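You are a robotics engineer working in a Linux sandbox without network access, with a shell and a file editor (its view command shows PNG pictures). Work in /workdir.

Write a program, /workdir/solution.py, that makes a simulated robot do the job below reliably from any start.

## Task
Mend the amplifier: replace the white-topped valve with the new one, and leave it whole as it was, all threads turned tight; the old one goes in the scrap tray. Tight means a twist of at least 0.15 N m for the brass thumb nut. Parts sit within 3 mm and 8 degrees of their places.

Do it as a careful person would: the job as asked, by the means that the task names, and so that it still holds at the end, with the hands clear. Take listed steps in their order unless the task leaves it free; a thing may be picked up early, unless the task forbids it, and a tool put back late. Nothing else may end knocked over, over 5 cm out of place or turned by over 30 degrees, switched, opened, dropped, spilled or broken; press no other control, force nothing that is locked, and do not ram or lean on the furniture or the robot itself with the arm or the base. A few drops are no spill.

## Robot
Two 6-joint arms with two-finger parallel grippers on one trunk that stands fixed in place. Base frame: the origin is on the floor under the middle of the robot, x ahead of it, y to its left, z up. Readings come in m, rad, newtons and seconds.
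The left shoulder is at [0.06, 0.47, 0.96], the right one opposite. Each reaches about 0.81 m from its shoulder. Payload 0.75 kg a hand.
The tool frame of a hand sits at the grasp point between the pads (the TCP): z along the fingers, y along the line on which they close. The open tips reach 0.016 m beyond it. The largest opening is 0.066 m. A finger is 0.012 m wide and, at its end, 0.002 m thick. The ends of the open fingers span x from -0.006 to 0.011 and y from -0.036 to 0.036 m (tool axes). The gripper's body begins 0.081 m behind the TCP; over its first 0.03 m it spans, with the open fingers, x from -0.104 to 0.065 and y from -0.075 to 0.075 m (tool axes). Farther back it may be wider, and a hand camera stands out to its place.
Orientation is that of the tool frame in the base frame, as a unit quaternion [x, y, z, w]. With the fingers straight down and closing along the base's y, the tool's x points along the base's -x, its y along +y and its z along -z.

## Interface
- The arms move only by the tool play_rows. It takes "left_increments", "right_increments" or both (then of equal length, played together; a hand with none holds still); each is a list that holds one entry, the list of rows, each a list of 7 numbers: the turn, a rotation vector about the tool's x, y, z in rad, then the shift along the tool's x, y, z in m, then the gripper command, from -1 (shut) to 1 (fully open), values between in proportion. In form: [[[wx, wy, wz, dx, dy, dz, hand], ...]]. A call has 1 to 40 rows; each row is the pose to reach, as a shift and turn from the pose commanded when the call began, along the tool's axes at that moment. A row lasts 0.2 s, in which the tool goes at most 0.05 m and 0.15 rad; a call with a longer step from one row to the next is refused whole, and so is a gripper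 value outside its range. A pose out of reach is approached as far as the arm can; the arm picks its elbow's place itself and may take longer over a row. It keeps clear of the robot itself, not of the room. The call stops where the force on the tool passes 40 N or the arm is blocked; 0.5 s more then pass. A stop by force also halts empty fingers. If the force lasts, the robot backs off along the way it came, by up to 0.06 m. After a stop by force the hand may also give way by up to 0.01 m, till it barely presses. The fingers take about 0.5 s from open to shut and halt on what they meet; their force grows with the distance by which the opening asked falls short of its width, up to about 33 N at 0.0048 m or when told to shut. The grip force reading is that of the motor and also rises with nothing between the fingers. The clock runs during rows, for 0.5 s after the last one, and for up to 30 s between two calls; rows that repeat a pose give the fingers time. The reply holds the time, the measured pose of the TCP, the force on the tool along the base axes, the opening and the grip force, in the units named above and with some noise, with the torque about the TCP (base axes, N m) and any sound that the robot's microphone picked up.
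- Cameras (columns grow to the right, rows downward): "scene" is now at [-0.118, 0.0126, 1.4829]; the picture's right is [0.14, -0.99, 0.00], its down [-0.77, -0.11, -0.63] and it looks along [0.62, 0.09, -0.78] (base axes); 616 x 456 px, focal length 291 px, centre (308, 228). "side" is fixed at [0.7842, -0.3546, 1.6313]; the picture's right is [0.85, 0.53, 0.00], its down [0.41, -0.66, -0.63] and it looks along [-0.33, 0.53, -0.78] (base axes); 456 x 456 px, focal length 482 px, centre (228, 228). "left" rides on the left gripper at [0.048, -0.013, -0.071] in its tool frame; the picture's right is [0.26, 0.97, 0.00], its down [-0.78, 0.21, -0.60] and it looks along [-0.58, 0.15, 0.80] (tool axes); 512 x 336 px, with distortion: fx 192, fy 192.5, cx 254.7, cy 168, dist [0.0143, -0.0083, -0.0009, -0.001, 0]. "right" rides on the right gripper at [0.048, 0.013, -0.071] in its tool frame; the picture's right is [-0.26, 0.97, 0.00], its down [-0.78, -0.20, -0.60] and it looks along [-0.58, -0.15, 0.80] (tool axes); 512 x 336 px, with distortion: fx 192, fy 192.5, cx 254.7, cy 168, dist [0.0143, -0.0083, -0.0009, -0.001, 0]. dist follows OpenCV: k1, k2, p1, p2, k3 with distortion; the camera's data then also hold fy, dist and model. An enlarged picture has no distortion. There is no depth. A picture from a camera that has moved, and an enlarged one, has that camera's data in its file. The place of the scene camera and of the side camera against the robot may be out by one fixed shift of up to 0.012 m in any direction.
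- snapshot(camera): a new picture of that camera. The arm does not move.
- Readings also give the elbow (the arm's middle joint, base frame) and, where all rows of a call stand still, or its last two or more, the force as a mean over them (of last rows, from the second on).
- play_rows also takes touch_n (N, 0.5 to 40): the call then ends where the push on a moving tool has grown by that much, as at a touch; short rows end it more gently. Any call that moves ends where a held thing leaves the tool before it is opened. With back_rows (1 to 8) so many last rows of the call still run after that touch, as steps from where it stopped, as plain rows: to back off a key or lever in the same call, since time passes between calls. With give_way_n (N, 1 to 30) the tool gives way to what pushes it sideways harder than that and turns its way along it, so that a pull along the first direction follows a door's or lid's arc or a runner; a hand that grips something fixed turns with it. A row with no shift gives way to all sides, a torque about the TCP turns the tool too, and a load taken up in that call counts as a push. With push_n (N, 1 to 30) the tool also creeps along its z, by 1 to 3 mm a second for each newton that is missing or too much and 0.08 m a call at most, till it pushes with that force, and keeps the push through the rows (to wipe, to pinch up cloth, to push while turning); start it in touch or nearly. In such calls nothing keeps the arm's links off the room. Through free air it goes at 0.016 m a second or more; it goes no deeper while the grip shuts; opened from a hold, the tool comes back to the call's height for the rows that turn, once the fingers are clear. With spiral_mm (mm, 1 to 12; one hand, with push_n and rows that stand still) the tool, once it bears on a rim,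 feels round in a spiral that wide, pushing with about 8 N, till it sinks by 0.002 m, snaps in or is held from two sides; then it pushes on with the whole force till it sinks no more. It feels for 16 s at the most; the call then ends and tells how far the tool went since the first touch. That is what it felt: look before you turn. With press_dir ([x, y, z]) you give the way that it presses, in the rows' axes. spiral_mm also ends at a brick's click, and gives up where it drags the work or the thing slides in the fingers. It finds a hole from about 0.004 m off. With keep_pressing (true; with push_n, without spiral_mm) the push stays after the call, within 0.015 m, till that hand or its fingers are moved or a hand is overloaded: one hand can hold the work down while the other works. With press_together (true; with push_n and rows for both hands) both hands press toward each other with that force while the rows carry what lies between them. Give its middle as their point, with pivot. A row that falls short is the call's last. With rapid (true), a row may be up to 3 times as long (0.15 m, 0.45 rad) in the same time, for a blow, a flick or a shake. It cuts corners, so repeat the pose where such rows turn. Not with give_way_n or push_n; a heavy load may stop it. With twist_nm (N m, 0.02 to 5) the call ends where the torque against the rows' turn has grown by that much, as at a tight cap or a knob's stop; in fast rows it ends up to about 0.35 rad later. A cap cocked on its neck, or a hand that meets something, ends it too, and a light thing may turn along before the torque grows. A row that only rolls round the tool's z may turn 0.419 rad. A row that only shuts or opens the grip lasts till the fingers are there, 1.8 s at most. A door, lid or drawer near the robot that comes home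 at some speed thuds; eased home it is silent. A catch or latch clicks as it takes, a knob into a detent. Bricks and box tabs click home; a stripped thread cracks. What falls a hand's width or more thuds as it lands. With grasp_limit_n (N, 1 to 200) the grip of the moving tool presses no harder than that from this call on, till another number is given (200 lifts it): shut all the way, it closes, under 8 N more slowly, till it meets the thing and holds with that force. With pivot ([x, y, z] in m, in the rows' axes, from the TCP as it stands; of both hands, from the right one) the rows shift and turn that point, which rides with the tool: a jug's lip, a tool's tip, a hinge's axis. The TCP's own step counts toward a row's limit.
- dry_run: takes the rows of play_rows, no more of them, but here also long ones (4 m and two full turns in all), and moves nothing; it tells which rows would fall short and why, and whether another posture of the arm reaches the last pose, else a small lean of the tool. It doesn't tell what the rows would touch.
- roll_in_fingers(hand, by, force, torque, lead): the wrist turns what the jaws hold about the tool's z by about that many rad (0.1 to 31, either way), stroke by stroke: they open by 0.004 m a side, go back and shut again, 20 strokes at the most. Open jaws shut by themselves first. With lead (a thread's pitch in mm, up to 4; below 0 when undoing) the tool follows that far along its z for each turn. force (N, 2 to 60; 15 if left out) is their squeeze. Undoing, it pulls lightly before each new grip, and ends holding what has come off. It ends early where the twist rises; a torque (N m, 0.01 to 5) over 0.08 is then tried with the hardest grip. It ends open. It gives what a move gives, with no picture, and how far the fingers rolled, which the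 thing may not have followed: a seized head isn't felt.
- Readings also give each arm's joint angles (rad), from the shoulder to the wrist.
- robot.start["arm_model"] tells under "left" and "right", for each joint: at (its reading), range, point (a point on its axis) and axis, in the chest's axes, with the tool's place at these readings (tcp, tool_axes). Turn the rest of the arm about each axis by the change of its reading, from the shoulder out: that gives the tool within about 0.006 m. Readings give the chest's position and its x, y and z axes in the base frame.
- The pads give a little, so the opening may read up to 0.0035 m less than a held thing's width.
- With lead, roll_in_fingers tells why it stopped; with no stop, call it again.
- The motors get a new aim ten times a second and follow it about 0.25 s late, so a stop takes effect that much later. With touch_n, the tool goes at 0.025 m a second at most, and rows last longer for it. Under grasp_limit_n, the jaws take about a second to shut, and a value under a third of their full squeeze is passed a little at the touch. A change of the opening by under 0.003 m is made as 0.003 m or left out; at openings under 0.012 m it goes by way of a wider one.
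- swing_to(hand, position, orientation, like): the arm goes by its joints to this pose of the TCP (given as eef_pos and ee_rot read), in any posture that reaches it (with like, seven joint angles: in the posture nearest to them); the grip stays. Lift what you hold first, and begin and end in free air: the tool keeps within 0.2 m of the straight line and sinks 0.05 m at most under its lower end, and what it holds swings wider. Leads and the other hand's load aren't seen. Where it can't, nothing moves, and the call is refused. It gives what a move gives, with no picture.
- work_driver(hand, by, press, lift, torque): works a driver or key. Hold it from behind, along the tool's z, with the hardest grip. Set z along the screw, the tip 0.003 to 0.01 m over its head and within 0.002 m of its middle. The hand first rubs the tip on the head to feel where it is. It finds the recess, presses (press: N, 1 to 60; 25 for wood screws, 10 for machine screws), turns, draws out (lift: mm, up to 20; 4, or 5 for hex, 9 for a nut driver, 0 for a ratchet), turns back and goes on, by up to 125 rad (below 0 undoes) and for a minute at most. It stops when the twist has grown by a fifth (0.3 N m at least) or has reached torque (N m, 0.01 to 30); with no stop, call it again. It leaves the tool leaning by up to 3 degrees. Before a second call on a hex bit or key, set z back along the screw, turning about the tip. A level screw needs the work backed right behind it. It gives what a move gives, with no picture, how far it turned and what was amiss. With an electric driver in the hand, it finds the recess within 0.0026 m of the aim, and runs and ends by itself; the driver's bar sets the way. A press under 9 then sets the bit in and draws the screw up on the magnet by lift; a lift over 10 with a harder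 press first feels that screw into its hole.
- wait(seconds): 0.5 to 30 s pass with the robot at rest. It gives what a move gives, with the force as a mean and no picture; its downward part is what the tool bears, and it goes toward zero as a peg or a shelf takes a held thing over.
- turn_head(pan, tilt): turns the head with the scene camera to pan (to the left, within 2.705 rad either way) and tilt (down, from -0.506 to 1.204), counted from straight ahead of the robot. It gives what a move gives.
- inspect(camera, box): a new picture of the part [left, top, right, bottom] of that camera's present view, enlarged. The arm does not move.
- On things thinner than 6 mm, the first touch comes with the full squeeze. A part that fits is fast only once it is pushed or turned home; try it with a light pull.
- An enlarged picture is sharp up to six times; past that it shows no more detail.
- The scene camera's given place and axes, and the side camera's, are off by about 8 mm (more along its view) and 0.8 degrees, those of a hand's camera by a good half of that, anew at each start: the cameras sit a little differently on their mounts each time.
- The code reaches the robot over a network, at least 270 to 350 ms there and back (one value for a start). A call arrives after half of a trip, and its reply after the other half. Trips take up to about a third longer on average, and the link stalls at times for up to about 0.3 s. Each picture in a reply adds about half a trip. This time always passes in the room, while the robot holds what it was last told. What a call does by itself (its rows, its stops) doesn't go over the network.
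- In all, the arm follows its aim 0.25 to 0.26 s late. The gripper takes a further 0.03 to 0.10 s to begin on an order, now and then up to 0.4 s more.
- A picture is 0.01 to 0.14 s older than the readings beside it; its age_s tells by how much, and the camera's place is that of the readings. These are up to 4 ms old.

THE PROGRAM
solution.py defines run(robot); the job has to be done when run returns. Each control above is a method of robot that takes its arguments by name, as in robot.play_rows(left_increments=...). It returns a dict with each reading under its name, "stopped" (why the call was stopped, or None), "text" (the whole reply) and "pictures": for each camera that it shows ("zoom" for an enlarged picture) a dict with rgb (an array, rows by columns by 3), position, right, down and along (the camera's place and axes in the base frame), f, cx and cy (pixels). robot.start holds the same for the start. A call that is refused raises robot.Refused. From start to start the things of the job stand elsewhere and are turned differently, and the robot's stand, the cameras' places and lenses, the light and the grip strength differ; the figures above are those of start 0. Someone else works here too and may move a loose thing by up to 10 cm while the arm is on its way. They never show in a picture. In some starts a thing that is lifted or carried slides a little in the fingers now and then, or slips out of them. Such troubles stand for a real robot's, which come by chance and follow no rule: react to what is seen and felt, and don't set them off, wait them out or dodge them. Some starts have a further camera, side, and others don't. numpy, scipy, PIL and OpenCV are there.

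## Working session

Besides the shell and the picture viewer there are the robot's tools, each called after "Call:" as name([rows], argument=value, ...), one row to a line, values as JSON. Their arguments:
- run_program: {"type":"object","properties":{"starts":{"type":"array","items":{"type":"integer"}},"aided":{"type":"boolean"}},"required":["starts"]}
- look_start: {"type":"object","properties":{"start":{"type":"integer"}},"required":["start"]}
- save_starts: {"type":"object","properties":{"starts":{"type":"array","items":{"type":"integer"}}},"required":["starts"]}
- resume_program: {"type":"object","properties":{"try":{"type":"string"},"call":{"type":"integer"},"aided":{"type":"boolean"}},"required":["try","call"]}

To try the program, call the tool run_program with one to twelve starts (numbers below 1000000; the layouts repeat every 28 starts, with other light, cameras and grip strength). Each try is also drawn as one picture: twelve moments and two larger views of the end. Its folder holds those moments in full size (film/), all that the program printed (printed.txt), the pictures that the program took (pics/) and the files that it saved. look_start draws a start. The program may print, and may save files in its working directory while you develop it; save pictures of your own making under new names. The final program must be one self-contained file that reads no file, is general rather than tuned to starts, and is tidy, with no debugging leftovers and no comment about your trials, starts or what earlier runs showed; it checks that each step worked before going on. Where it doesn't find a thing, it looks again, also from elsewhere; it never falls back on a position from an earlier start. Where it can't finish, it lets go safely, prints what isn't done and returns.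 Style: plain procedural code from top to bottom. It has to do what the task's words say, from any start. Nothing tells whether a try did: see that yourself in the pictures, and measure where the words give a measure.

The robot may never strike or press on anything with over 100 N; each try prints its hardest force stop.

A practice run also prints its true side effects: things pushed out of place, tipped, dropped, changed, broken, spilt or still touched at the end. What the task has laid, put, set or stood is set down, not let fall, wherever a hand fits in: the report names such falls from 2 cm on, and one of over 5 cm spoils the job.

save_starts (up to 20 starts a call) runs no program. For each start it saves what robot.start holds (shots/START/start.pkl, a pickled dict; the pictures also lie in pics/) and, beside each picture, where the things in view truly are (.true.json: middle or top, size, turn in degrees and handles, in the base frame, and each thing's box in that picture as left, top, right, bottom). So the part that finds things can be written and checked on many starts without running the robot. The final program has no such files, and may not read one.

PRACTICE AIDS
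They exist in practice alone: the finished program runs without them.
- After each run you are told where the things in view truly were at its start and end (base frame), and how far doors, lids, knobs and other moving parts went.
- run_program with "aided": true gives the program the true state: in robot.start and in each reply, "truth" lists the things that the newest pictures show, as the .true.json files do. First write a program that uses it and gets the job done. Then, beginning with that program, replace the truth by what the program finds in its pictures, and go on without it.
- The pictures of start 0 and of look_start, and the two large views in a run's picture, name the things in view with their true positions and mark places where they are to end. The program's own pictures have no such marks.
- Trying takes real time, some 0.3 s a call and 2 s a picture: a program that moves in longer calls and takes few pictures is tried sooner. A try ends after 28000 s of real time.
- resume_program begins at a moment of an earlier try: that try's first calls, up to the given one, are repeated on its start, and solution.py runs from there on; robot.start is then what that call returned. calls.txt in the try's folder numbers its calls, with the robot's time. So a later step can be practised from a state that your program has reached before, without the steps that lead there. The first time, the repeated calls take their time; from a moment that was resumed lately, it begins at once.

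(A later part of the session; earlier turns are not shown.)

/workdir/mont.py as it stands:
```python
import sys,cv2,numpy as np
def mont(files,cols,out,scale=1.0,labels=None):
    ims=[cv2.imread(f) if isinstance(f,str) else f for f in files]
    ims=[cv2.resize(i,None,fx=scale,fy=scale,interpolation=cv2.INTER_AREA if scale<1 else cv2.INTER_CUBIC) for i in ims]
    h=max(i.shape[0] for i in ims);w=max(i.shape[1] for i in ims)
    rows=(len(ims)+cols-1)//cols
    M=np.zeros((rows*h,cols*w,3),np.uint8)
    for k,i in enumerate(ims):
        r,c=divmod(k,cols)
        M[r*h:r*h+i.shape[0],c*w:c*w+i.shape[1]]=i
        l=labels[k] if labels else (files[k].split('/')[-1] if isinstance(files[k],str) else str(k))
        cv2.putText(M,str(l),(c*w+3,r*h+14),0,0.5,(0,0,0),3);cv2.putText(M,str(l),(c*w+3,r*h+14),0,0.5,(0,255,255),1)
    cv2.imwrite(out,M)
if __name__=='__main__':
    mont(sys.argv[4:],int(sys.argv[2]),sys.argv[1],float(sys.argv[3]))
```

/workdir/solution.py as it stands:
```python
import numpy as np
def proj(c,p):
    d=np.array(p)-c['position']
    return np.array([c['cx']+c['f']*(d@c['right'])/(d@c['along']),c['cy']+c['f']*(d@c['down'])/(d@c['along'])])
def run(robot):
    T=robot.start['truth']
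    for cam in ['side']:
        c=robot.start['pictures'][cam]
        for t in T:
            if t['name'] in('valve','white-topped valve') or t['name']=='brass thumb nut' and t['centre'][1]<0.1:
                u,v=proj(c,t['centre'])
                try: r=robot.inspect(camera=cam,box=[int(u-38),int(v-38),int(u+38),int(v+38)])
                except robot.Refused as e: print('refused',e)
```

View /workdir/v/a.png

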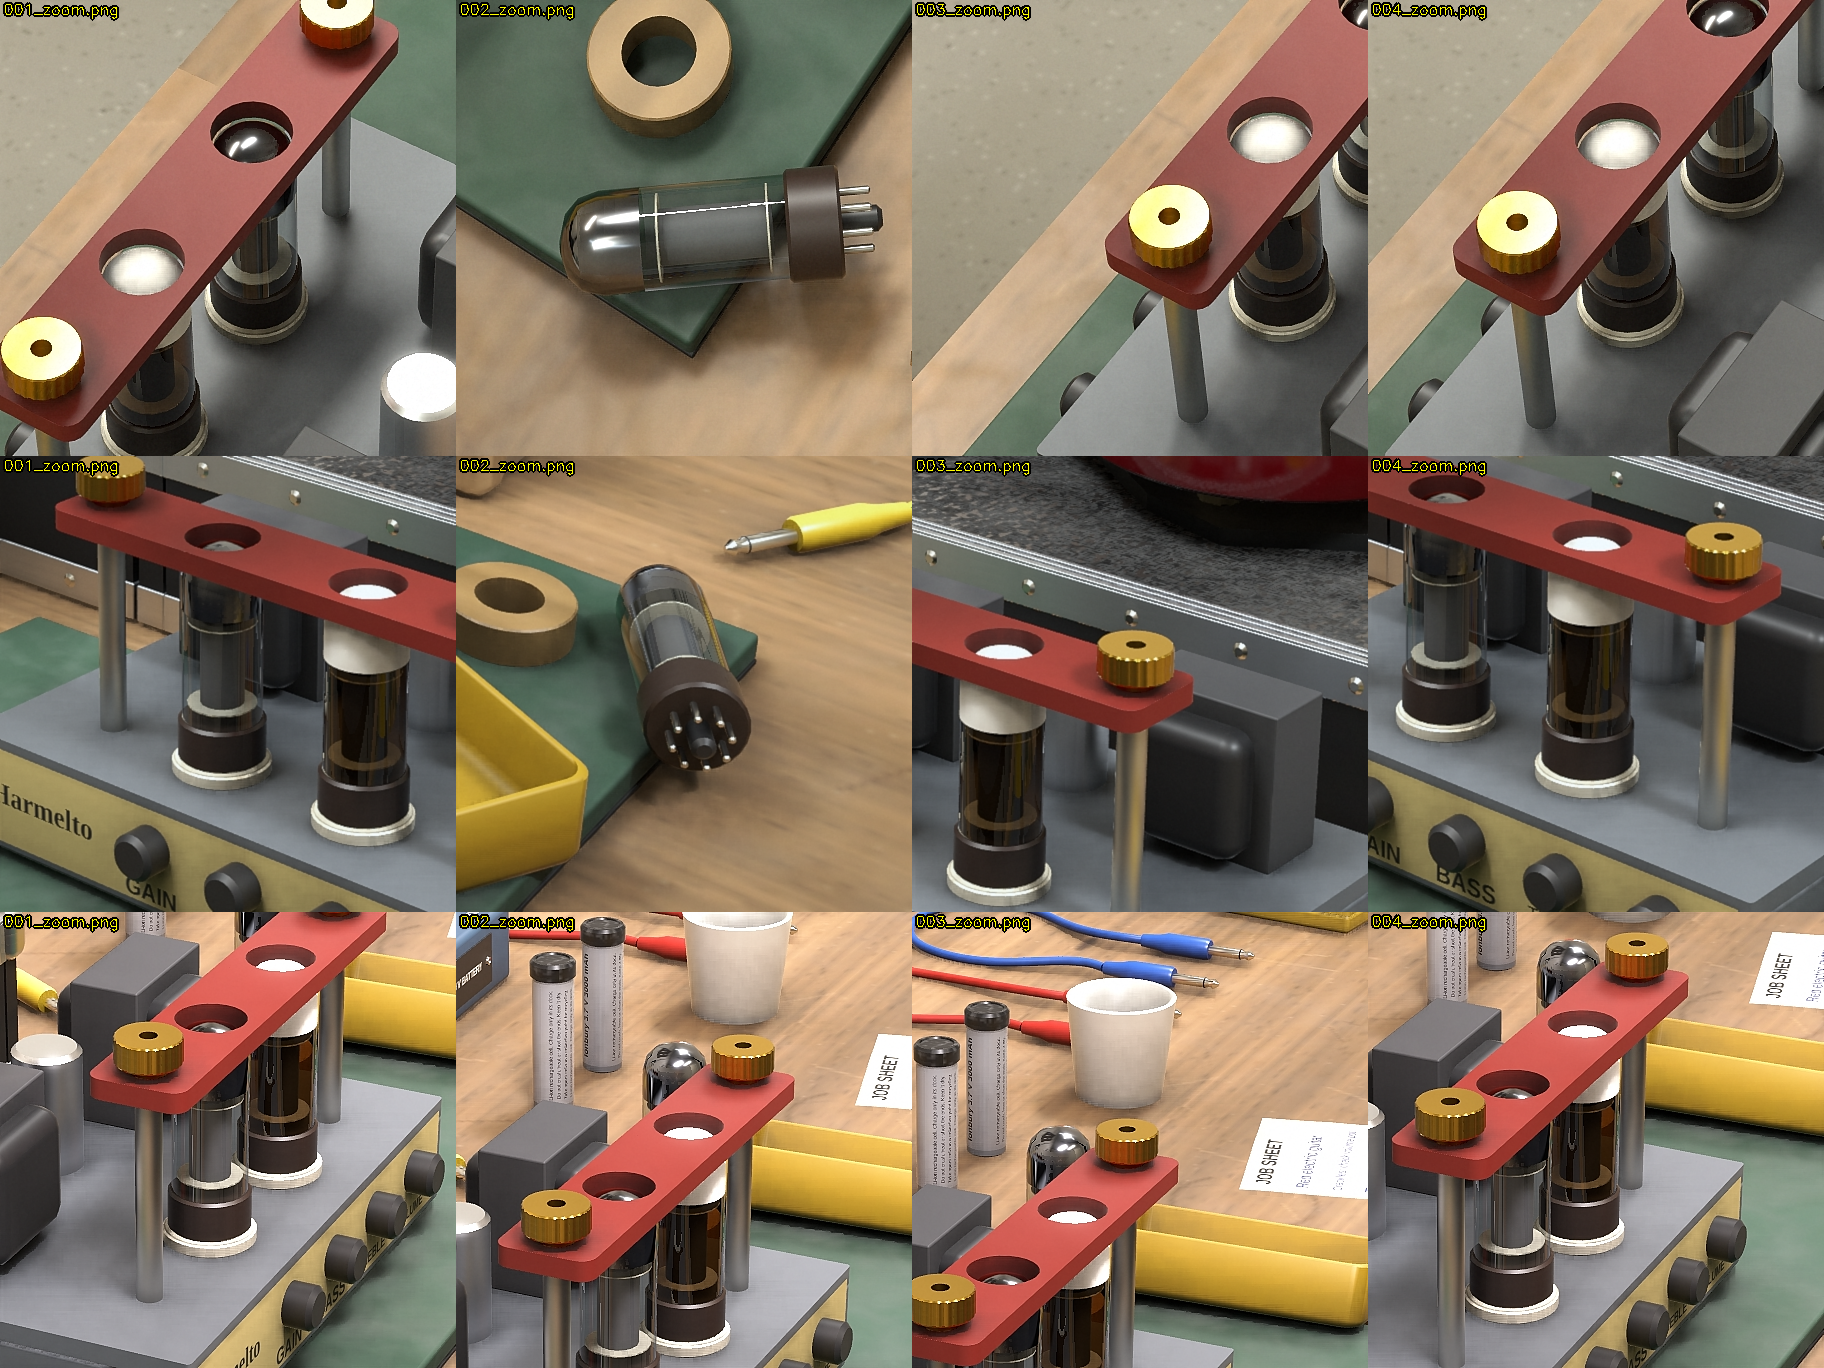

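```bash
cd /workdir; cat > lib0.py <<'E'
import numpy as np, cv2, pickle, time
from scipy.spatial.transform import Rotation as Rot
np.set_printoptions(precision=4,suppress=True,linewidth=200)
S={}
DOWN=np.array([[-1,0,0],[0,1,0],[0,0,-1.]])
def Rz(a): return Rot.from_rotvec([0,0,a]).as_matrix()
def RV(v): return Rot.from_rotvec(v).as_matrix()
def init(robot):
    S['robot']=robot; S['r']=robot.start
    for h in('left','right'):
        p,R=pose(h); S[h]=dict(p=p,R=R,g=1.0)
def pose(h,r=None):
    r=r or S['r']
    return np.array(r[h+'_eef_pos']),Rot.from_quat(r[h+'_ee_rot']).as_matrix()
def rep(h,tag=''):
    r=S['r'];p,R=pose(h)
    print(tag,h,'t%.1f'%r['clock'],'p',p,'cmd-p mm',np.round((S[h]['p']-p)*1e3,1),'dR',np.round(np.degrees(Rot.from_matrix(S[h]['R']@R.T).as_rotvec()),1),'F',r[h+'_force'],'T',r[h+'_torque'],'w',r[h+'_width'],r[h+'_finger_force'],r['stopped'],list(r['pictures']))
def move(h,p=None,R=None,g=None,v=0.04,w=0.13,hold=0,**kw):
    c=S[h]; p=c['p'] if p is None else np.array(p,float); R=c['R'] if R is None else R; g=c['g'] if g is None else g
    while True:
        d=c['R'].T@(p-c['p']); rv=Rot.from_matrix(c['R'].T@R).as_rotvec()
        n=int(max(1,np.ceil(np.linalg.norm(d)/v),np.ceil(np.linalg.norm(rv)/w)))
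        m=min(n,40-hold)
        rows=[[*(rv*k/n),*(d*k/n),g] for k in range(1,m+1)]
        if m==n: rows+=[rows[-1]]*hold
        rows=[[float(x) for x in r] for r in rows]
        S['r']=r=S['robot'].play_rows(**{h+'_increments':[rows]},**kw)
        c['p']=c['p']+c['R']@d*m/n; c['R']=c['R']@RV(rv*m/n); c['g']=g
        if m==n or r['stopped']: return r
def proj(c,p):
    d=np.array(p)-c['position']
    return np.array([c['cx']+c['f']*(d@c['right'])/(d@c['along']),c['cy']+c['f']*(d@c['down'])/(d@c['along'])])
def things(n,r=None): return [t for t in (r or S['robot'].start)['truth'] if t['name']==n]
def zoom(cam,u,v,w=128):
    h=w*336/512
    return S['robot'].inspect(camera=cam,box=[int(u-w/2),int(v-h/2),int(u+w/2),int(v+h/2)])
E
cat > exp.py <<'E'
def run(robot):
    init(robot)
    nut=min((t['centre'] for t in things('brass thumb nut')),key=lambda c:c[1]); nut=np.array(nut)
    t=time.time()
    move('left',[0.25,0.40,1.15]); rep('left'); print(S['r']['text']); print(time.time()-t)
    for dz in (0.12,0.06,0.03):
        move('right',nut+[0,0,dz],DOWN,hold=2); rep('right')
        r=robot.snapshot(camera='right'); print(r['text'], r.keys())
        print(proj(r['pictures']['right'],nut))
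    r=robot.wait(seconds=1); print(r['text'])
    u,v=proj(robot.snapshot(camera='right')['pictures']['right'],nut)
    r=zoom('right',u,v,170);print(r['text'],{k:(v if k!='rgb' else v.shape) for k,v in r['pictures']['zoom'].items()})
    move('right',g=-1,hold=3); rep('right')
    robot.snapshot(camera='right')
    move('right',g=0,hold=3); rep('right')
    robot.snapshot(camera='right')
    print(time.time()-t)
E
cat lib0.py exp.py > solution.py
```

```text
(no output)
```

Call:
run_program(starts=[0], aided=true)

```text
start 0: the program ran to its end; ended at 16 s after 14 calls; force stops 0; side effects: none; picture: runs/005_start0/film.png
truly, at the start (base frame, m): retainer bar middle [0.43, 0.14, 0.928], turned -90.0 degrees; valve middle [0.43, 0.172, 0.882], turned -90.0 degrees; valve middle [0.563, -0.112, 0.806], turned -53.0 degrees; brass thumb nut middle [0.43, 0.225, 0.939], turned -90.0 degrees; brass thumb nut middle [0.43, 0.055, 0.939], turned -90.0 degrees; white-topped valve middle [0.43, 0.108, 0.882], turned -90.0 degrees; scrap top [0.4, -0.07, 0.796], turned -90.0 degrees; scrap tray middle [0.4, -0.07, 0.807], turned -90.0 degrees; amplifier chassis middle [0.464, 0.14, 0.865], turned -90.0 degrees; service work board middle [0.46, 0.13, 0.793], turned -90.0 degrees
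truly, at the end (base frame, m): retainer bar middle [0.43, 0.14, 0.928], turned -90.0 degrees; valve middle [0.43, 0.172, 0.882], turned -90.0 degrees; valve middle [0.563, -0.112, 0.806], turned -53.0 degrees; brass thumb nut middle [0.43, 0.225, 0.939], turned -90.0 degrees; brass thumb nut middle [0.43, 0.055, 0.939], turned -90.0 degrees; white-topped valve middle [0.43, 0.108, 0.882], turned -90.0 degrees; scrap top [0.4, -0.07, 0.796], turned -90.0 degrees; scrap tray middle [0.4, -0.07, 0.807], turned -90.0 degrees; amplifier chassis middle [0.464, 0.14, 0.865], turned -90.0 degrees; service work board middle [0.46, 0.13, 0.793], turned -90.0 degrees; job sheet middle [0.45, -0.365, 0.781], its own corners [[0.365, -0.332, 0.78], [0.391, -0.434, 0.781], [0.534, -0.398, 0.78], [0.509, -0.296, 0.78]], 100% lying open; yellow guitar plug middle [0.659, -0.125, 0.787], turned 62.0 degrees; lithium cell middle [0.65, -0.23, 0.819], turned -10.0 degrees; amplifier leaflet middle [0.461, 0.646, 0.913], turned -94.0 degrees
right_finger_force: 0.0
right_joint angles: [1.079, 0.52, 0.0, 0.693, -0.002, 1.943, 1.077]
right_elbow: [0.1552, -0.293, 1.1909]
left joints allow a turn about the tool's z of: [3.316, -2.618]
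chest position: [0.0001, -0.0001, 0.9599]
chest axes: [[1.0, 0.0, 0.0], [0.0, 1.0, 0.0], [0.0, 0.0, 1.0]]
head pan, tilt: [0.14, 0.894]
1.2268993854522705
 right t3.1 p [ 0.3099 -0.0312  1.0917] cmd-p mm [120.1  86.2 -32.7] dR [ 0.3 -0.2 -0. ] F [-6.6, -9.9, -4.4] T [0.18, -0.18, -0.09] w 0.066 0.1 None []
taken dict_keys(['stopped', 'text', 'taken', 'truth', 'pictures'])
[336.9224 154.2237]
 right t5.4 p [ 0.3119 -0.0281  1.0155] cmd-p mm [118.1  83.1 -16.5] dR [ 1.8 -1.3  0. ] F [12.7, 22.4, 6.7] T [-0.28, 0.13, -0.01] w 0.066 0.2 None []
taken dict_keys(['stopped', 'text', 'taken', 'truth', 'pictures'])
[364.6013 197.0958]
 right t7.4 p [ 0.3124 -0.0283  0.9867] cmd-p mm [117.6  83.3 -17.7] dR [ 1.8 -1.3  0.1] F [10.0, 16.2, 1.2] T [-0.22, 0.14, -0.01] w 0.066 0.0 None []
taken dict_keys(['stopped', 'text', 'taken', 'truth', 'pictures'])
[377.7355 218.9705]
clock: 9.9
left_eef_pos: [0.2522, 0.4006, 1.147]
left_ee_rot: [0.001, 1.0, 0.001, -0.006]
left_force: [5.8, -3.0, 2.3]
left_mean force: [6.12, -2.59, 3.47]
left_torque: [-0.03, -0.2, -0.02]
left_width: 0.066
left_finger_force: 0.1
left_joint angles: [0.344, -0.456, 0.0, 1.717, 0.003, 1.894, 0.344]
left_elbow: [-0.0141, 0.4969, 1.256]
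right_eef_pos: [0.3124, -0.0284, 0.9872]
right_ee_rot: [0.001, 1.0, -0.016, -0.011]
right_force: [9.1, 16.0, 1.4]
right_mean force: [8.89, 16.13, 2.42]
right_torque: [-0.19, 0.12, -0.01]
right_width: 0.066
right_finger_force: 0.0
right_joint angles: [1.051, 0.59, 0.0, 0.944, 0.003, 1.646, 1.051]
right_elbow: [0.168, -0.2821, 1.1761]
chest position: [0.0001, -0.0001, 0.9599]
chest axes: [[1.0, 0.0, 0.0], [0.0, 1.0, 0.0], [0.0, 0.0, 1.0]]
head pan, tilt: [0.14, 0.894]
2.97 times; it has an f, cx and cy of its own {'position': array([ 0.2654, -0.0139,  1.0588]), 'right': array([ 0.257 ,  0.9657, -0.0364]), 'down': array([ 0.7869, -0.1872,  0.588 ]), 'along': array([ 0.5611, -0.1798, -0.808 ]), 'f': 570.7, 'cx': -108.0, 'cy': 17.7, 'age_s': 0.036, 'rgb': (333, 512, 3)}
 right t13.2 p [ 0.3131 -0.0284  0.9872] cmd-p mm [116.9  83.4 -18.2] dR [ 1.7 -0.9  0.1] F [11.1, 19.9, 5.0] T [-0.31, 0.16, -0.01] w 0.0 24.3 None []
 right t15.7 p [ 0.3128 -0.029   0.9883] cmd-p mm [117.2  84.  -19.3] dR [ 1.8 -1.   0.1] F [1.1, 1.6, -3.5] T [0.21, -0.2, 0.01] w 0.033 0.1 None []
12.343087673187256
```

```bash
cd /workdir; d=$(ls -d runs/* | tail -1); cat $d/printed.txt; ls $d/pics/*.png;  python3 mont.py v/a.png 3 1 $(ls $d/pics/*.png | tail -n +5)
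```

```text
 left t1.9 p [0.254  0.3987 1.1481] cmd-p mm [-4.   1.3  1.9] dR [0.6 0.1 0.1] F [8.3, -2.6, 7.7] T [-0.08, -0.31, 0.02] w 0.066 0.0 None []
clock: 1.9
left_eef_pos: [0.254, 0.3987, 1.1481]
left_ee_rot: [0.002, 1.0, 0.0, -0.003]
left_force: [8.3, -2.6, 7.7]
left_torque: [-0.08, -0.31, 0.02]
left_width: 0.066
left_finger_force: 0.0
left_joint angles: [0.351, -0.452, 0.0, 1.71, 0.002, 1.89, 0.347]
left_elbow: [-0.0131, 0.497, 1.2558]
right_eef_pos: [0.2864, -0.0477, 1.0962]
right_ee_rot: [0.0, 1.0, -0.006, -0.003]
right_force: [0.9, 1.0, 1.5]
right_torque: [-0.05, 0.1, 0.01]
right_width: 0.066
right_finger_force: 0.0
right_joint angles: [1.079, 0.52, 0.0, 0.693, -0.002, 1.943, 1.077]
right_elbow: [0.1552, -0.293, 1.1909]
left joints allow a turn about the tool's z of: [3.316, -2.618]
chest position: [0.0001, -0.0001, 0.9599]
chest axes: [[1.0, 0.0, 0.0], [0.0, 1.0, 0.0], [0.0, 0.0, 1.0]]
head pan, tilt: [0.14, 0.894]
1.2268993854522705
 right t3.1 p [ 0.3099 -0.0312  1.0917] cmd-p mm [120.1  86.2 -32.7] dR [ 0.3 -0.2 -0. ] F [-6.6, -9.9, -4.4] T [0.18, -0.18, -0.09] w 0.066 0.1 None []
taken dict_keys(['stopped', 'text', 'taken', 'truth', 'pictures'])
[336.9224 154.2237]
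 right t5.4 p [ 0.3119 -0.0281  1.0155] cmd-p mm [118.1  83.1 -16.5] dR [ 1.8 -1.3  0. ] F [12.7, 22.4, 6.7] T [-0.28, 0.13, -0.01] w 0.066 0.2 None []
taken dict_keys(['stopped', 'text', 'taken', 'truth', 'pictures'])
[364.6013 197.0958]
 right t7.4 p [ 0.3124 -0.0283  0.9867] cmd-p mm [117.6  83.3 -17.7] dR [ 1.8 -1.3  0.1] F [10.0, 16.2, 1.2] T [-0.22, 0.14, -0.01] w 0.066 0.0 None []
taken dict_keys(['stopped', 'text', 'taken', 'truth', 'pictures'])
[377.7355 218.9705]
clock: 9.9
left_eef_pos: [0.2522, 0.4006, 1.147]
left_ee_rot: [0.001, 1.0, 0.001, -0.006]
left_force: [5.8, -3.0, 2.3]
left_mean force: [6.12, -2.59, 3.47]
left_torque: [-0.03, -0.2, -0.02]
left_width: 0.066
left_finger_force: 0.1
left_joint angles: [0.344, -0.456, 0.0, 1.717, 0.003, 1.894, 0.344]
left_elbow: [-0.0141, 0.4969, 1.256]
right_eef_pos: [0.3124, -0.0284, 0.9872]
right_ee_rot: [0.001, 1.0, -0.016, -0.011]
right_force: [9.1, 16.0, 1.4]
right_mean force: [8.89, 16.13, 2.42]
right_torque: [-0.19, 0.12, -0.01]
right_width: 0.066
right_finger_force: 0.0
right_joint angles: [1.051, 0.59, 0.0, 0.944, 0.003, 1.646, 1.051]
right_elbow: [0.168, -0.2821, 1.1761]
chest position: [0.0001, -0.0001, 0.9599]
chest axes: [[1.0, 0.0, 0.0], [0.0, 1.0, 0.0], [0.0, 0.0, 1.0]]
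head pan, tilt: [0.14, 0.894]
2.97 times; it has an f, cx and cy of its own {'position': array([ 0.2654, -0.0139,  1.0588]), 'right': array([ 0.257 ,  0.9657, -0.0364]), 'down': array([ 0.7869, -0.1872,  0.588 ]), 'along': array([ 0.5611, -0.1798, -0.808 ]), 'f': 570.7, 'cx': -108.0, 'cy': 17.7, 'age_s': 0.036, 'rgb': (333, 512, 3)}
 right t13.2 p [ 0.3131 -0.0284  0.9872] cmd-p mm [116.9  83.4 -18.2] dR [ 1.7 -0.9  0.1] F [11.1, 19.9, 5.0] T [-0.31, 0.16, -0.01] w 0.0 24.3 None []
 right t15.7 p [ 0.3128 -0.029   0.9883] cmd-p mm [117.2  84.  -19.3] dR [ 1.8 -1.   0.1] F [1.1, 1.6, -3.5] T [0.21, -0.2, 0.01] w 0.033 0.1 None []
12.343087673187256
runs/005_start0/pics/000_left.png
runs/005_start0/pics/000_right.png
runs/005_start0/pics/000_scene.png
runs/005_start0/pics/000_side.png
runs/005_start0/pics/003_right.png
runs/005_start0/pics/006_right.png
runs/005_start0/pics/008_right.png
runs/005_start0/pics/010_right.png
runs/005_start0/pics/011_zoom.png
runs/005_start0/pics/014_right.png
runs/005_start0/pics/016_right.png
```

View /workdir/v/a.png

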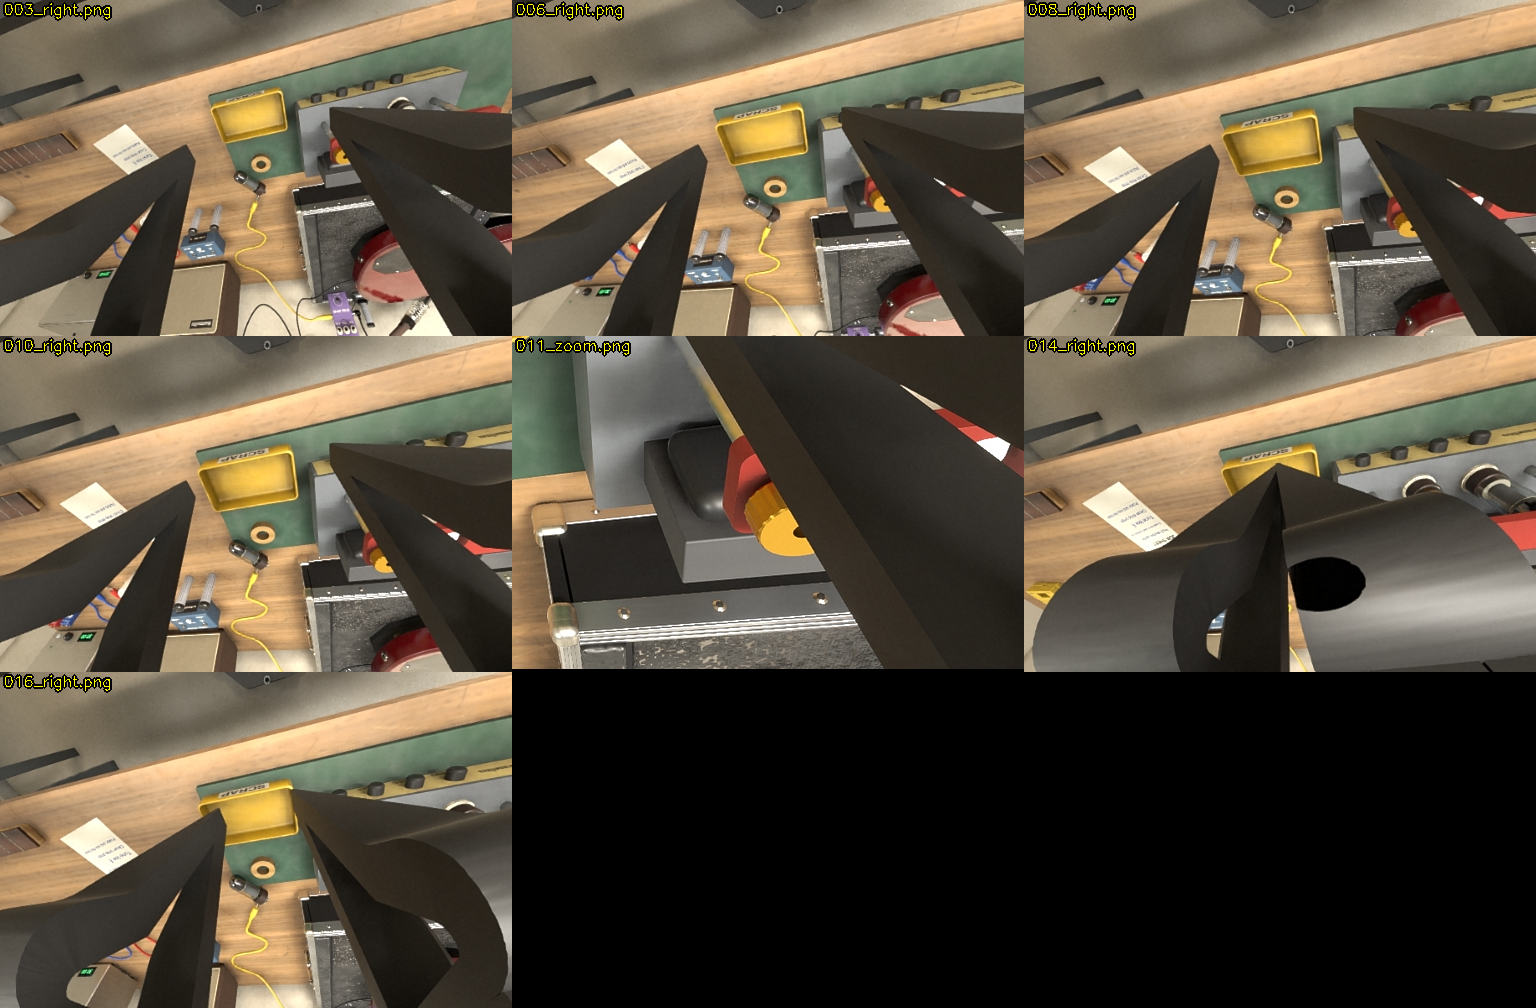

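```bash
cd /workdir; cat >> lib0.py <<'E'
def settle(h,p,R=None,n=4,tol=0.0007):
    p=np.array(p)
    for i in range(n):
        e=p-pose(h)[0]
        Rc=S[h]['R']
        if R is not None:
            Rc=R@pose(h)[1].T@S[h]['R']
        if np.linalg.norm(e)<tol: break
        move(h,S[h]['p']+e,Rc,hold=1); rep(h,'  settle')
def txt(r=None):
    r=r or S['r']
    print('   TEXT:',' | '.join(l for l in r['text'].split('\n') if not l.startswith(('left_','right_','chest','head','clock'))), [k for k in r if not k.startswith(('left_','right_','chest','head','clock'))])
E
cat > exp.py <<'E'
def run(robot):
    init(robot)
    nuts=sorted((t['centre'] for t in things('brass thumb nut')),key=lambda c:c[1]); nut=np.array(nuts[0])
    move('right',[0.25,-0.30,1.10]); rep('right')
    bar=np.array(things('retainer bar')[0]['centre'])
    for tgt,dz in ((bar,0.12),(bar,0.06),(np.array(nuts[1]),0.05),(nut,0.06),(nut,0.03)):
        move('left',tgt+[0,0,dz],DOWN,hold=2); rep('left'); txt()
        settle('left',tgt+[0,0,dz],DOWN)
        r=robot.snapshot(camera='left')
        print(proj(r['pictures']['left'],nuts[0]),proj(r['pictures']['left'],nuts[1]))
    zoom('left',245,140,170)
    move('left',nut+[0,0,0.2],DOWN,hold=2); rep('left'); txt()
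    move('left',hold=2); rep('left'); txt()
    r=robot.dry_run(left_increments=[[[0,0,0,-0.1,0,0,1]]]); print(r)
E
cat lib0.py exp.py > solution.py
```

```text
(no output)
```

Call:
run_program(starts=[0], aided=true)

```text
start 0: the program ran to its end; ended at 42 s after 33 calls; force stops 0; side effects: none; picture: runs/006_start0/film.png
truly, at the start (base frame, m): retainer bar middle [0.43, 0.14, 0.928], turned -90.0 degrees; valve middle [0.43, 0.172, 0.882], turned -90.0 degrees; valve middle [0.563, -0.112, 0.806], turned -53.0 degrees; brass thumb nut middle [0.43, 0.225, 0.939], turned -90.0 degrees; brass thumb nut middle [0.43, 0.055, 0.939], turned -90.0 degrees; white-topped valve middle [0.43, 0.108, 0.882], turned -90.0 degrees; scrap top [0.4, -0.07, 0.796], turned -90.0 degrees; scrap tray middle [0.4, -0.07, 0.807], turned -90.0 degrees; amplifier chassis middle [0.464, 0.14, 0.865], turned -90.0 degrees; service work board middle [0.46, 0.13, 0.793], turned -90.0 degrees
truly, at the end (base frame, m): retainer bar middle [0.43, 0.14, 0.928], turned -90.0 degrees; valve middle [0.43, 0.172, 0.882], turned -90.0 degrees; valve middle [0.563, -0.112, 0.806], turned -53.0 degrees; brass thumb nut middle [0.43, 0.225, 0.939], turned -90.0 degrees; brass thumb nut middle [0.43, 0.055, 0.939], turned -90.0 degrees; white-topped valve middle [0.43, 0.108, 0.882], turned -90.0 degrees; scrap top [0.4, -0.07, 0.796], turned -90.0 degrees; amplifier chassis middle [0.464, 0.14, 0.865], turned -90.0 degrees; service work board middle [0.46, 0.13, 0.793], turned -90.0 degrees; scrap tray middle [0.4, -0.07, 0.807], turned -90.0 degrees; cavity cover middle [0.753, 0.19, 0.932], turned -90.0 degrees; job sheet middle [0.45, -0.365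, 0.781], its own corners [[0.365, -0.332, 0.78], [0.391, -0.434, 0.781], [0.534, -0.398, 0.78], [0.509, -0.296, 0.78]], 100% lying open; yellow guitar plug middle [0.659, -0.125, 0.787], turned 62.0 degrees; lithium cell middle [0.65, -0.23, 0.819], turned -10.0 degrees
of", 'truth', 'pictures']
{'stopped': None, 'text': 'left hand would fall short: row 1 (row 1: the arm is stretched; short by 0.098 m and 0.0 rad; no clear posture reaches the last pose from here)', 'left hand would fall short': 'row 1 (row 1: the arm is stretched; short by 0.098 m and 0.0 rad; no clear posture reaches the last pose from here)', 'truth': [{'name': 'retainer bar', 'centre': [0.43, 0.14, 0.928], 'size': [0.196, 0.038, 0.008], 'yaw': -90.0, 'tilt': 0, 'foot_top_z': [0.924, 0.932]}, {'name': 'valve', 'centre': [0.43, 0.172, 0.882], 'size': [0.032, 0.032, 0.094], 'yaw': -90.0, 'tilt': 0, 'foot_top_z': [0.835, 0.929]}, {'name': 'valve', 'centre': [0.563, -0.112, 0.806], 'size': [0.032, 0.032, 0.094], 'yaw': -53.0, 'tilt': 90, 'foot_top_z': [0.783, 0.829]}, {'name': 'brass thumb nut', 'centre': [0.43, 0.225, 0.939], 'size': [0.025, 0.025, 0.014], 'yaw': -90.0, 'tilt': 0, 'foot_top_z': [0.932, 0.946]}, {'name': 'brass thumb nut', 'centre': [0.43, 0.055, 0.939], 'size': [0.025, 0.025, 0.014], 'yaw': -90.0, 'tilt': 0, 'foot_top_z': [0.932, 0.946]}, {'name': 'white-topped valve', 'centre': [0.43, 0.108, 0.882], 'size': [0.032, 0.032, 0.094], 'yaw': -90.0, 'tilt': 0, 'foot_top_z': [0.835, 0.929]}, {'name': 'scrap', 'top': [0.4, -0.07, 0.796], 'size': [0.124, 0.069], 'yaw': -90.0}, {'name': 'amplifier chassis', 'centre': [0.464, 0.14, 0.865], 'size': [0.25, 0.162, 0.147], 'yaw': -90.0, 'tilt': 0, 'foot_top_z': [0.792, 0.939]}, {'name': 'service work board', 'centre': [0.46, 0.13, 0.793], 'size': [0.54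, 0.22, 0.026], 'yaw': -90.0, 'tilt': 0, 'foot_top_z': [0.78, 0.806]}, {'name': 'scrap tray', 'centre': [0.4, -0.07, 0.807], 'size': [0.13, 0.075, 0.03], 'yaw': -90.0, 'tilt': 0, 'foot_top_z': [0.792, 0.822]}, {'name': 'cavity cover', 'centre': [0.753, 0.19, 0.932], 'size': [0.12, 0.116, 0.002], 'yaw': -90.0, 'tilt': 0, 'foot_top_z': [0.931, 0.933]}, {'name': 'job sheet', 'centre': [0.45, -0.365, 0.781], 'corners': [[0.534, -0.398, 0.78], [0.509, -0.296, 0.78], [0.365, -0.332, 0.78], [0.391, -0.434, 0.781]], 'top_z': 0.782, 'own_corners': [[0.365, -0.332, 0.78], [0.391, -0.434, 0.781], [0.534, -0.398, 0.78], [0.509, -0.296, 0.78]], 'lies_open': 1.0}, {'name': 'yellow guitar plug', 'centre': [0.659, -0.125, 0.787], 'size': [0.013, 0.013, 0.079], 'yaw': 62.0, 'tilt': 90, 'foot_top_z': [0.78, 0.793]}, {'name': 'lithium cell', 'centre': [0.65, -0.23, 0.819], 'size': [0.024, 0.024, 0.078], 'yaw': -10.0, 'tilt': 0, 'foot_top_z': [0.78, 0.858]}], 'pictures': {}}
```

```bash
cd /workdir; d=$(ls -d runs/* | tail -1); head -n 22 $d/printed.txt | cut -c1-200;  python3 mont.py v/a.png 3 1 $(ls $d/pics/*.png | tail -n +5)
```

```text
 right t2.1 p [ 0.2533 -0.2975  1.0977] cmd-p mm [-3.3 -2.5  2.3] dR [-0.2 -0.2 -0.1] F [6.2, 6.9, 4.1] T [0.05, -0.09, 0.02] w 0.066 0.0 None []
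 left t4.3 p [0.4264 0.1416 1.05  ] cmd-p mm [ 3.6 -1.6 -2. ] dR [-0.1 -0.1 -0.2] F [-15.6, 14.1, -9.6] T [0.23, 0.16, 0.09] w 0.066 0.0 None []
   TEXT: left joints allow a turn about the tool's z of: [3.665, -2.269] ['stopped', 'text', "left joints allow a turn about the tool's z of", 'truth', 'pictures']
  settle left t5.5 p [0.4309 0.1393 1.0481] cmd-p mm [ 2.7 -0.9 -2.1] dR [-0.   0.   0.1] F [-10.7, 8.2, -4.1] T [0.18, 0.28, 0.01] w 0.066 0.1 None []
  settle left t6.8 p [0.4314 0.1396 1.0482] cmd-p mm [ 1.3 -0.5 -2.3] dR [0.2 0.  0.2] F [-12.9, 10.4, -7.0] T [0.02, -0.07, -0.01] w 0.066 0.0 None []
  settle left t8.1 p [0.4313 0.1397 1.0482] cmd-p mm [ 0.  -0.2 -2.5] dR [ 0.5  0.  -0. ] F [-4.7, 4.4, -1.5] T [-0.22, -0.23, -0.05] w 0.066 0.0 None []
  settle left t9.4 p [0.4313 0.1397 1.0481] cmd-p mm [-1.3  0.1 -2.6] dR [ 0.6 -0.  -0.2] F [2.8, -1.6, 3.2] T [-0.13, -0.11, -0.04] w 0.066 0.1 None []
[158.8097  65.6652] [340.5706 116.5387]
 left t11.6 p [0.4325 0.1385 0.9777] cmd-p mm [-2.5  1.5 10.3] dR [-0.7 -0.9 -0.3] F [14.2, -12.3, 4.7] T [0.17, 0.29, 0.0] w 0.066 0.1 None []
   TEXT: left joints allow a turn about the tool's z of: [3.665, -2.269] ['stopped', 'text', "left joints allow a turn about the tool's z of", 'truth', 'pictures']
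  settle left t12.9 p [0.4305 0.1402 0.9842] cmd-p mm [-3.   1.3 14.1] dR [-1.  -1.4 -0.3] F [15.7, -13.6, 2.8] T [0.03, -0.07, 0.05] w 0.066 0.0 None []
  settle left t14.2 p [0.4296 0.1401 0.988 ] cmd-p mm [-2.6  1.2 14.1] dR [-1.  -1.4 -0. ] F [17.7, -14.2, 4.2] T [0.22, 0.16, 0.0] w 0.066 0.0 None []
[116.4452  86.4626] [368.2969 148.233 ]
 left t16.6 p [0.4327 0.2218 0.9794] cmd-p mm [-2.7  3.2  9.6] dR [-0.5 -1.4  0. ] F [15.1, -11.0, 3.0] T [0.2, 0.22, 0.0] w 0.066 0.1 None []
   TEXT: left joints allow a turn about the tool's z of: [3.491, -2.443] ['stopped', 'text', "left joints allow a turn about the tool's z of", 'truth', 'pictures']
  settle left t17.8 p [0.4302 0.2257 0.9886] cmd-p mm [-2.9  2.5 10. ] dR [-0.5 -1.1 -0. ] F [14.8, -10.4, 3.3] T [0.11, 0.3, 0.0] w 0.066 0.1 None []
  settle left t19.1 p [0.43   0.2259 0.9886] cmd-p mm [-2.9  1.6 10.4] dR [-0.5 -0.9  0. ] F [9.5, -6.5, -0.9] T [-0.1, -0.32, 0.03] w 0.066 0.2 None []
  settle left t20.4 p [0.429  0.2262 0.989 ] cmd-p mm [-1.9  0.4 10.4] dR [-0.7 -0.9  0. ] F [6.4, -3.0, -3.5] T [-0.12, -0.29, -0.03] w 0.066 0.0 None []
  settle left t21.7 p [0.4285 0.225  0.9892] cmd-p mm [-0.4  0.4 10.2] dR [-0.5 -1.1  0. ] F [-0.1, 0.1, -6.1] T [-0.09, -0.3, 0.0] w 0.066 0.0 None []
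[-49.3937  45.1689] [254.78   121.9637]
 left t24.8 p [0.4306 0.0557 1.001 ] cmd-p mm [-0.6 -0.7 -2. ] dR [0.3 0.2 0.1] F [-11.4, 13.3, -4.2] T [-0.28, -0.14, -0.04] w 0.066 0.2 None []
   TEXT: left joints allow a turn about the tool's z of: [3.84, -2.094] ['stopped', 'text', "left joints allow a turn about the tool's z of", 'truth', 'pictures']
```

View /workdir/v/a.png

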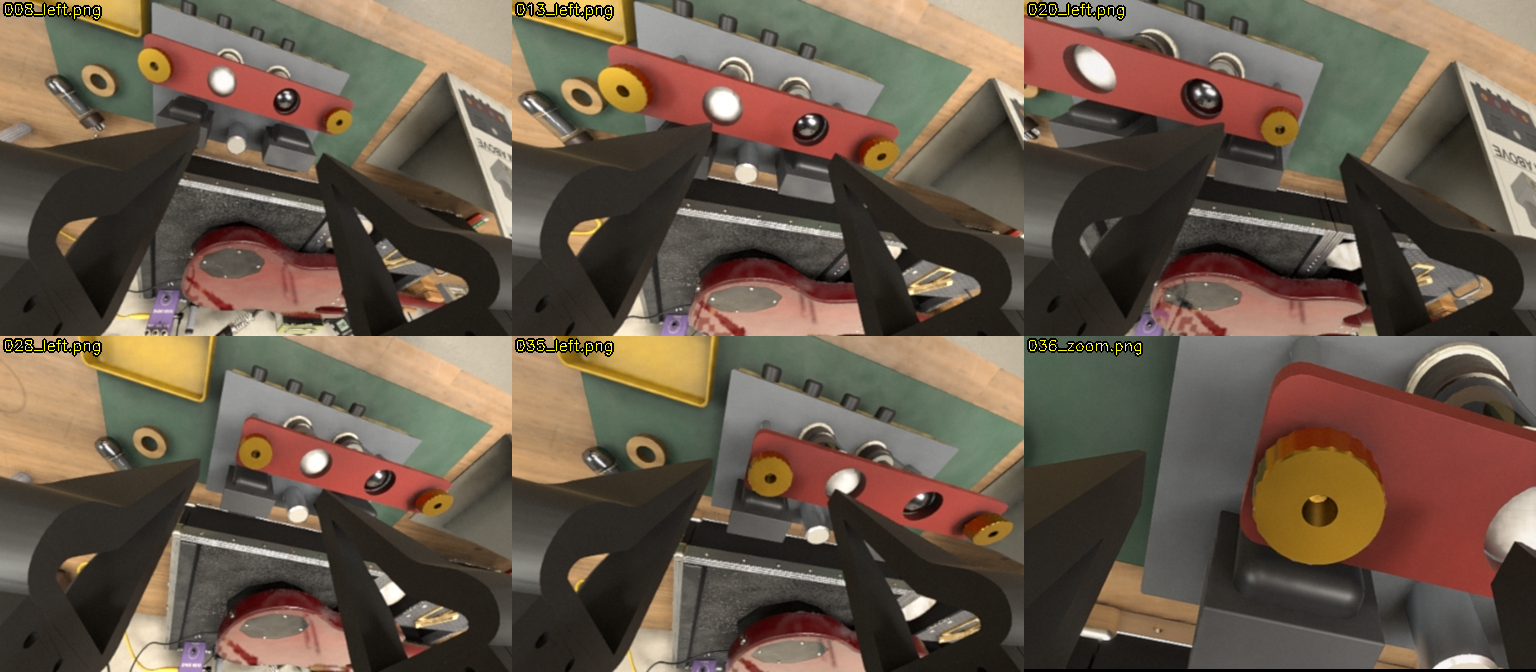

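```bash
cd /workdir; d=$(ls -d runs/* | tail -1); sed -n 23,45p $d/printed.txt | cut -c1-200; cat >> lib0.py <<'E'
def tr(names=('brass thumb nut',),r=None):
    r=r or S['r']
    print('   TRUTH',[(t['name'][:7],t['centre'],t['yaw'],t['tilt']) for t in r['truth'] if t['name'] in names])
def call(h,name,**kw):
    S['r']=r=getattr(S['robot'],name)(**kw); rep(h,name); txt(); return r
E
cat > exp.py <<'E'
def run(robot):
    init(robot)
    nuts=sorted((t['centre'] for t in things('brass thumb nut')),key=lambda c:c[1]); nut=np.array(nuts[1])
    move('right',[0.25,-0.30,1.10]); rep('right')
    off=np.array([0.003,0,0.0])
    move('left',nut+off+[0,0,0.06],DOWN,g=0.3,hold=2); rep('left')
    settle('left',nut+off+[0,0,0.03],DOWN,n=2)
    zoom('left',255,150,200)
    settle('left',nut+off+[0,0,0.015],DOWN,n=2)
    zoom('left',255,150,200)
    move('left',g=-1,hold=3); rep('left')
    zoom('left',255,150,200)
    c=robot.start['pictures']['side'];u,v=proj(c,nut)
    robot.inspect(camera='side',box=[int(u-38),int(v-38),int(u+38),int(v+38)])
    for k in range(3):
        r=call('left','roll_in_fingers',hand='left',by=-12,lead=-1.0,force=20); 
        r=zoom('left',255,150,200); tr(r=r)
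        if r['stopped']: break
E
cat lib0.py exp.py > solution.py
```

```text
  settle left t26.1 p [0.4304 0.0549 0.9849] cmd-p mm [-1.  -0.6 12.1] dR [-0.6 -0.7  0.3] F [12.3, -12.9, 3.5] T [0.19, 0.28, -0.05] w 0.066 0.0 None []
  settle left t27.4 p [0.4294 0.0565 1.0076] cmd-p mm [-0.4 -2.1  3.5] dR [-0.2 -0.2  0.1] F [-6.7, 7.8, -3.1] T [-0.27, -0.14, -0.09] w 0.066 0.1 None []
  settle left t28.6 p [0.4307 0.0545 0.994 ] cmd-p mm [-1.1 -1.6  8.5] dR [-0.6 -0.3 -0.1] F [7.9, -8.8, 1.9] T [0.23, 0.11, 0.01] w 0.066 0.0 None []
  settle left t30.0 p [0.4292 0.0556 1.0079] cmd-p mm [-0.3 -2.2 -0.4] dR [-0.1  0.  -0.1] F [-6.7, 7.2, -2.1] T [-0.18, -0.27, 0.03] w 0.066 0.1 None []
[255.1558 110.2357] [443.4557 159.8239]
 left t32.2 p [0.4299 0.0543 0.9499] cmd-p mm [ 0.1  0.7 19.1] dR [-1.6 -1.4 -0. ] F [21.9, -24.7, 5.2] T [0.14, 0.25, 0.01] w 0.066 0.0 None []
   TEXT: left joints allow a turn about the tool's z of: [3.84, -2.094] ['stopped', 'text', "left joints allow a turn about the tool's z of", 'truth', 'pictures']
  settle left t33.5 p [0.4304 0.0539 0.9699] cmd-p mm [-0.3  1.8 18.2] dR [-1.4 -1.1 -0. ] F [22.1, -23.4, 6.4] T [0.22, 0.2, 0.03] w 0.066 0.0 None []
  settle left t34.8 p [0.4292 0.0557 0.9695] cmd-p mm [ 0.5  1.1 17.7] dR [-1.6 -1.3 -0. ] F [-5.6, 7.4, -8.4] T [-0.24, -0.16, 0.04] w 0.066 0.1 None []
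  settle left t36.2 p [0.4305 0.0543 0.9715] cmd-p mm [-0.   1.8 15.2] dR [-1.1 -1.3  0. ] F [19.5, -22.6, 6.1] T [0.31, 0.15, 0.06] w 0.066 0.0 None []
  settle left t37.6 p [0.431  0.0558 0.9672] cmd-p mm [-1.  1. 17.] dR [-1.3 -1.1 -0.1] F [18.1, -19.6, 4.2] T [-0.02, 0.07, -0.01] w 0.066 0.0 None []
[254.2259 132.7942] [486.8719 189.0541]
 left t39.9 p [0.4292 0.0579 1.0137] cmd-p mm [  0.8  -2.9 125.3] dR [ 0.8  0.9 -0.1] F [-10.4, 10.9, -3.7] T [-0.16, -0.15, -0.02] w 0.066 0.1 None []
   TEXT: left hand out of reach, approached as far as the arm can: row 1 (row 1: the arm is stretched; short by 0.009 m and 0.0 rad) | left joints allow a turn about the tool's z of: [3.84, -2.094] ['
 left t41.4 p [0.4296 0.0573 1.0162] cmd-p mm [  0.4  -2.3 122.8] dR [ 1.   1.1 -0.1] F [-7.7, 8.5, -2.8] T [-0.19, -0.14, 0.02] w 0.066 0.1 None []
   TEXT: left joints allow a turn about the tool's z of: [3.84, -2.094] ['stopped', 'text', "left joints allow a turn about the tool's z of", 'truth', 'pictures']
{'stopped': None, 'text': 'left hand would fall short: row 1 (row 1: the arm is stretched; short by 0.098 m and 0.0 rad; no clear posture reaches the last pose from here)', 'left hand would fall short
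```

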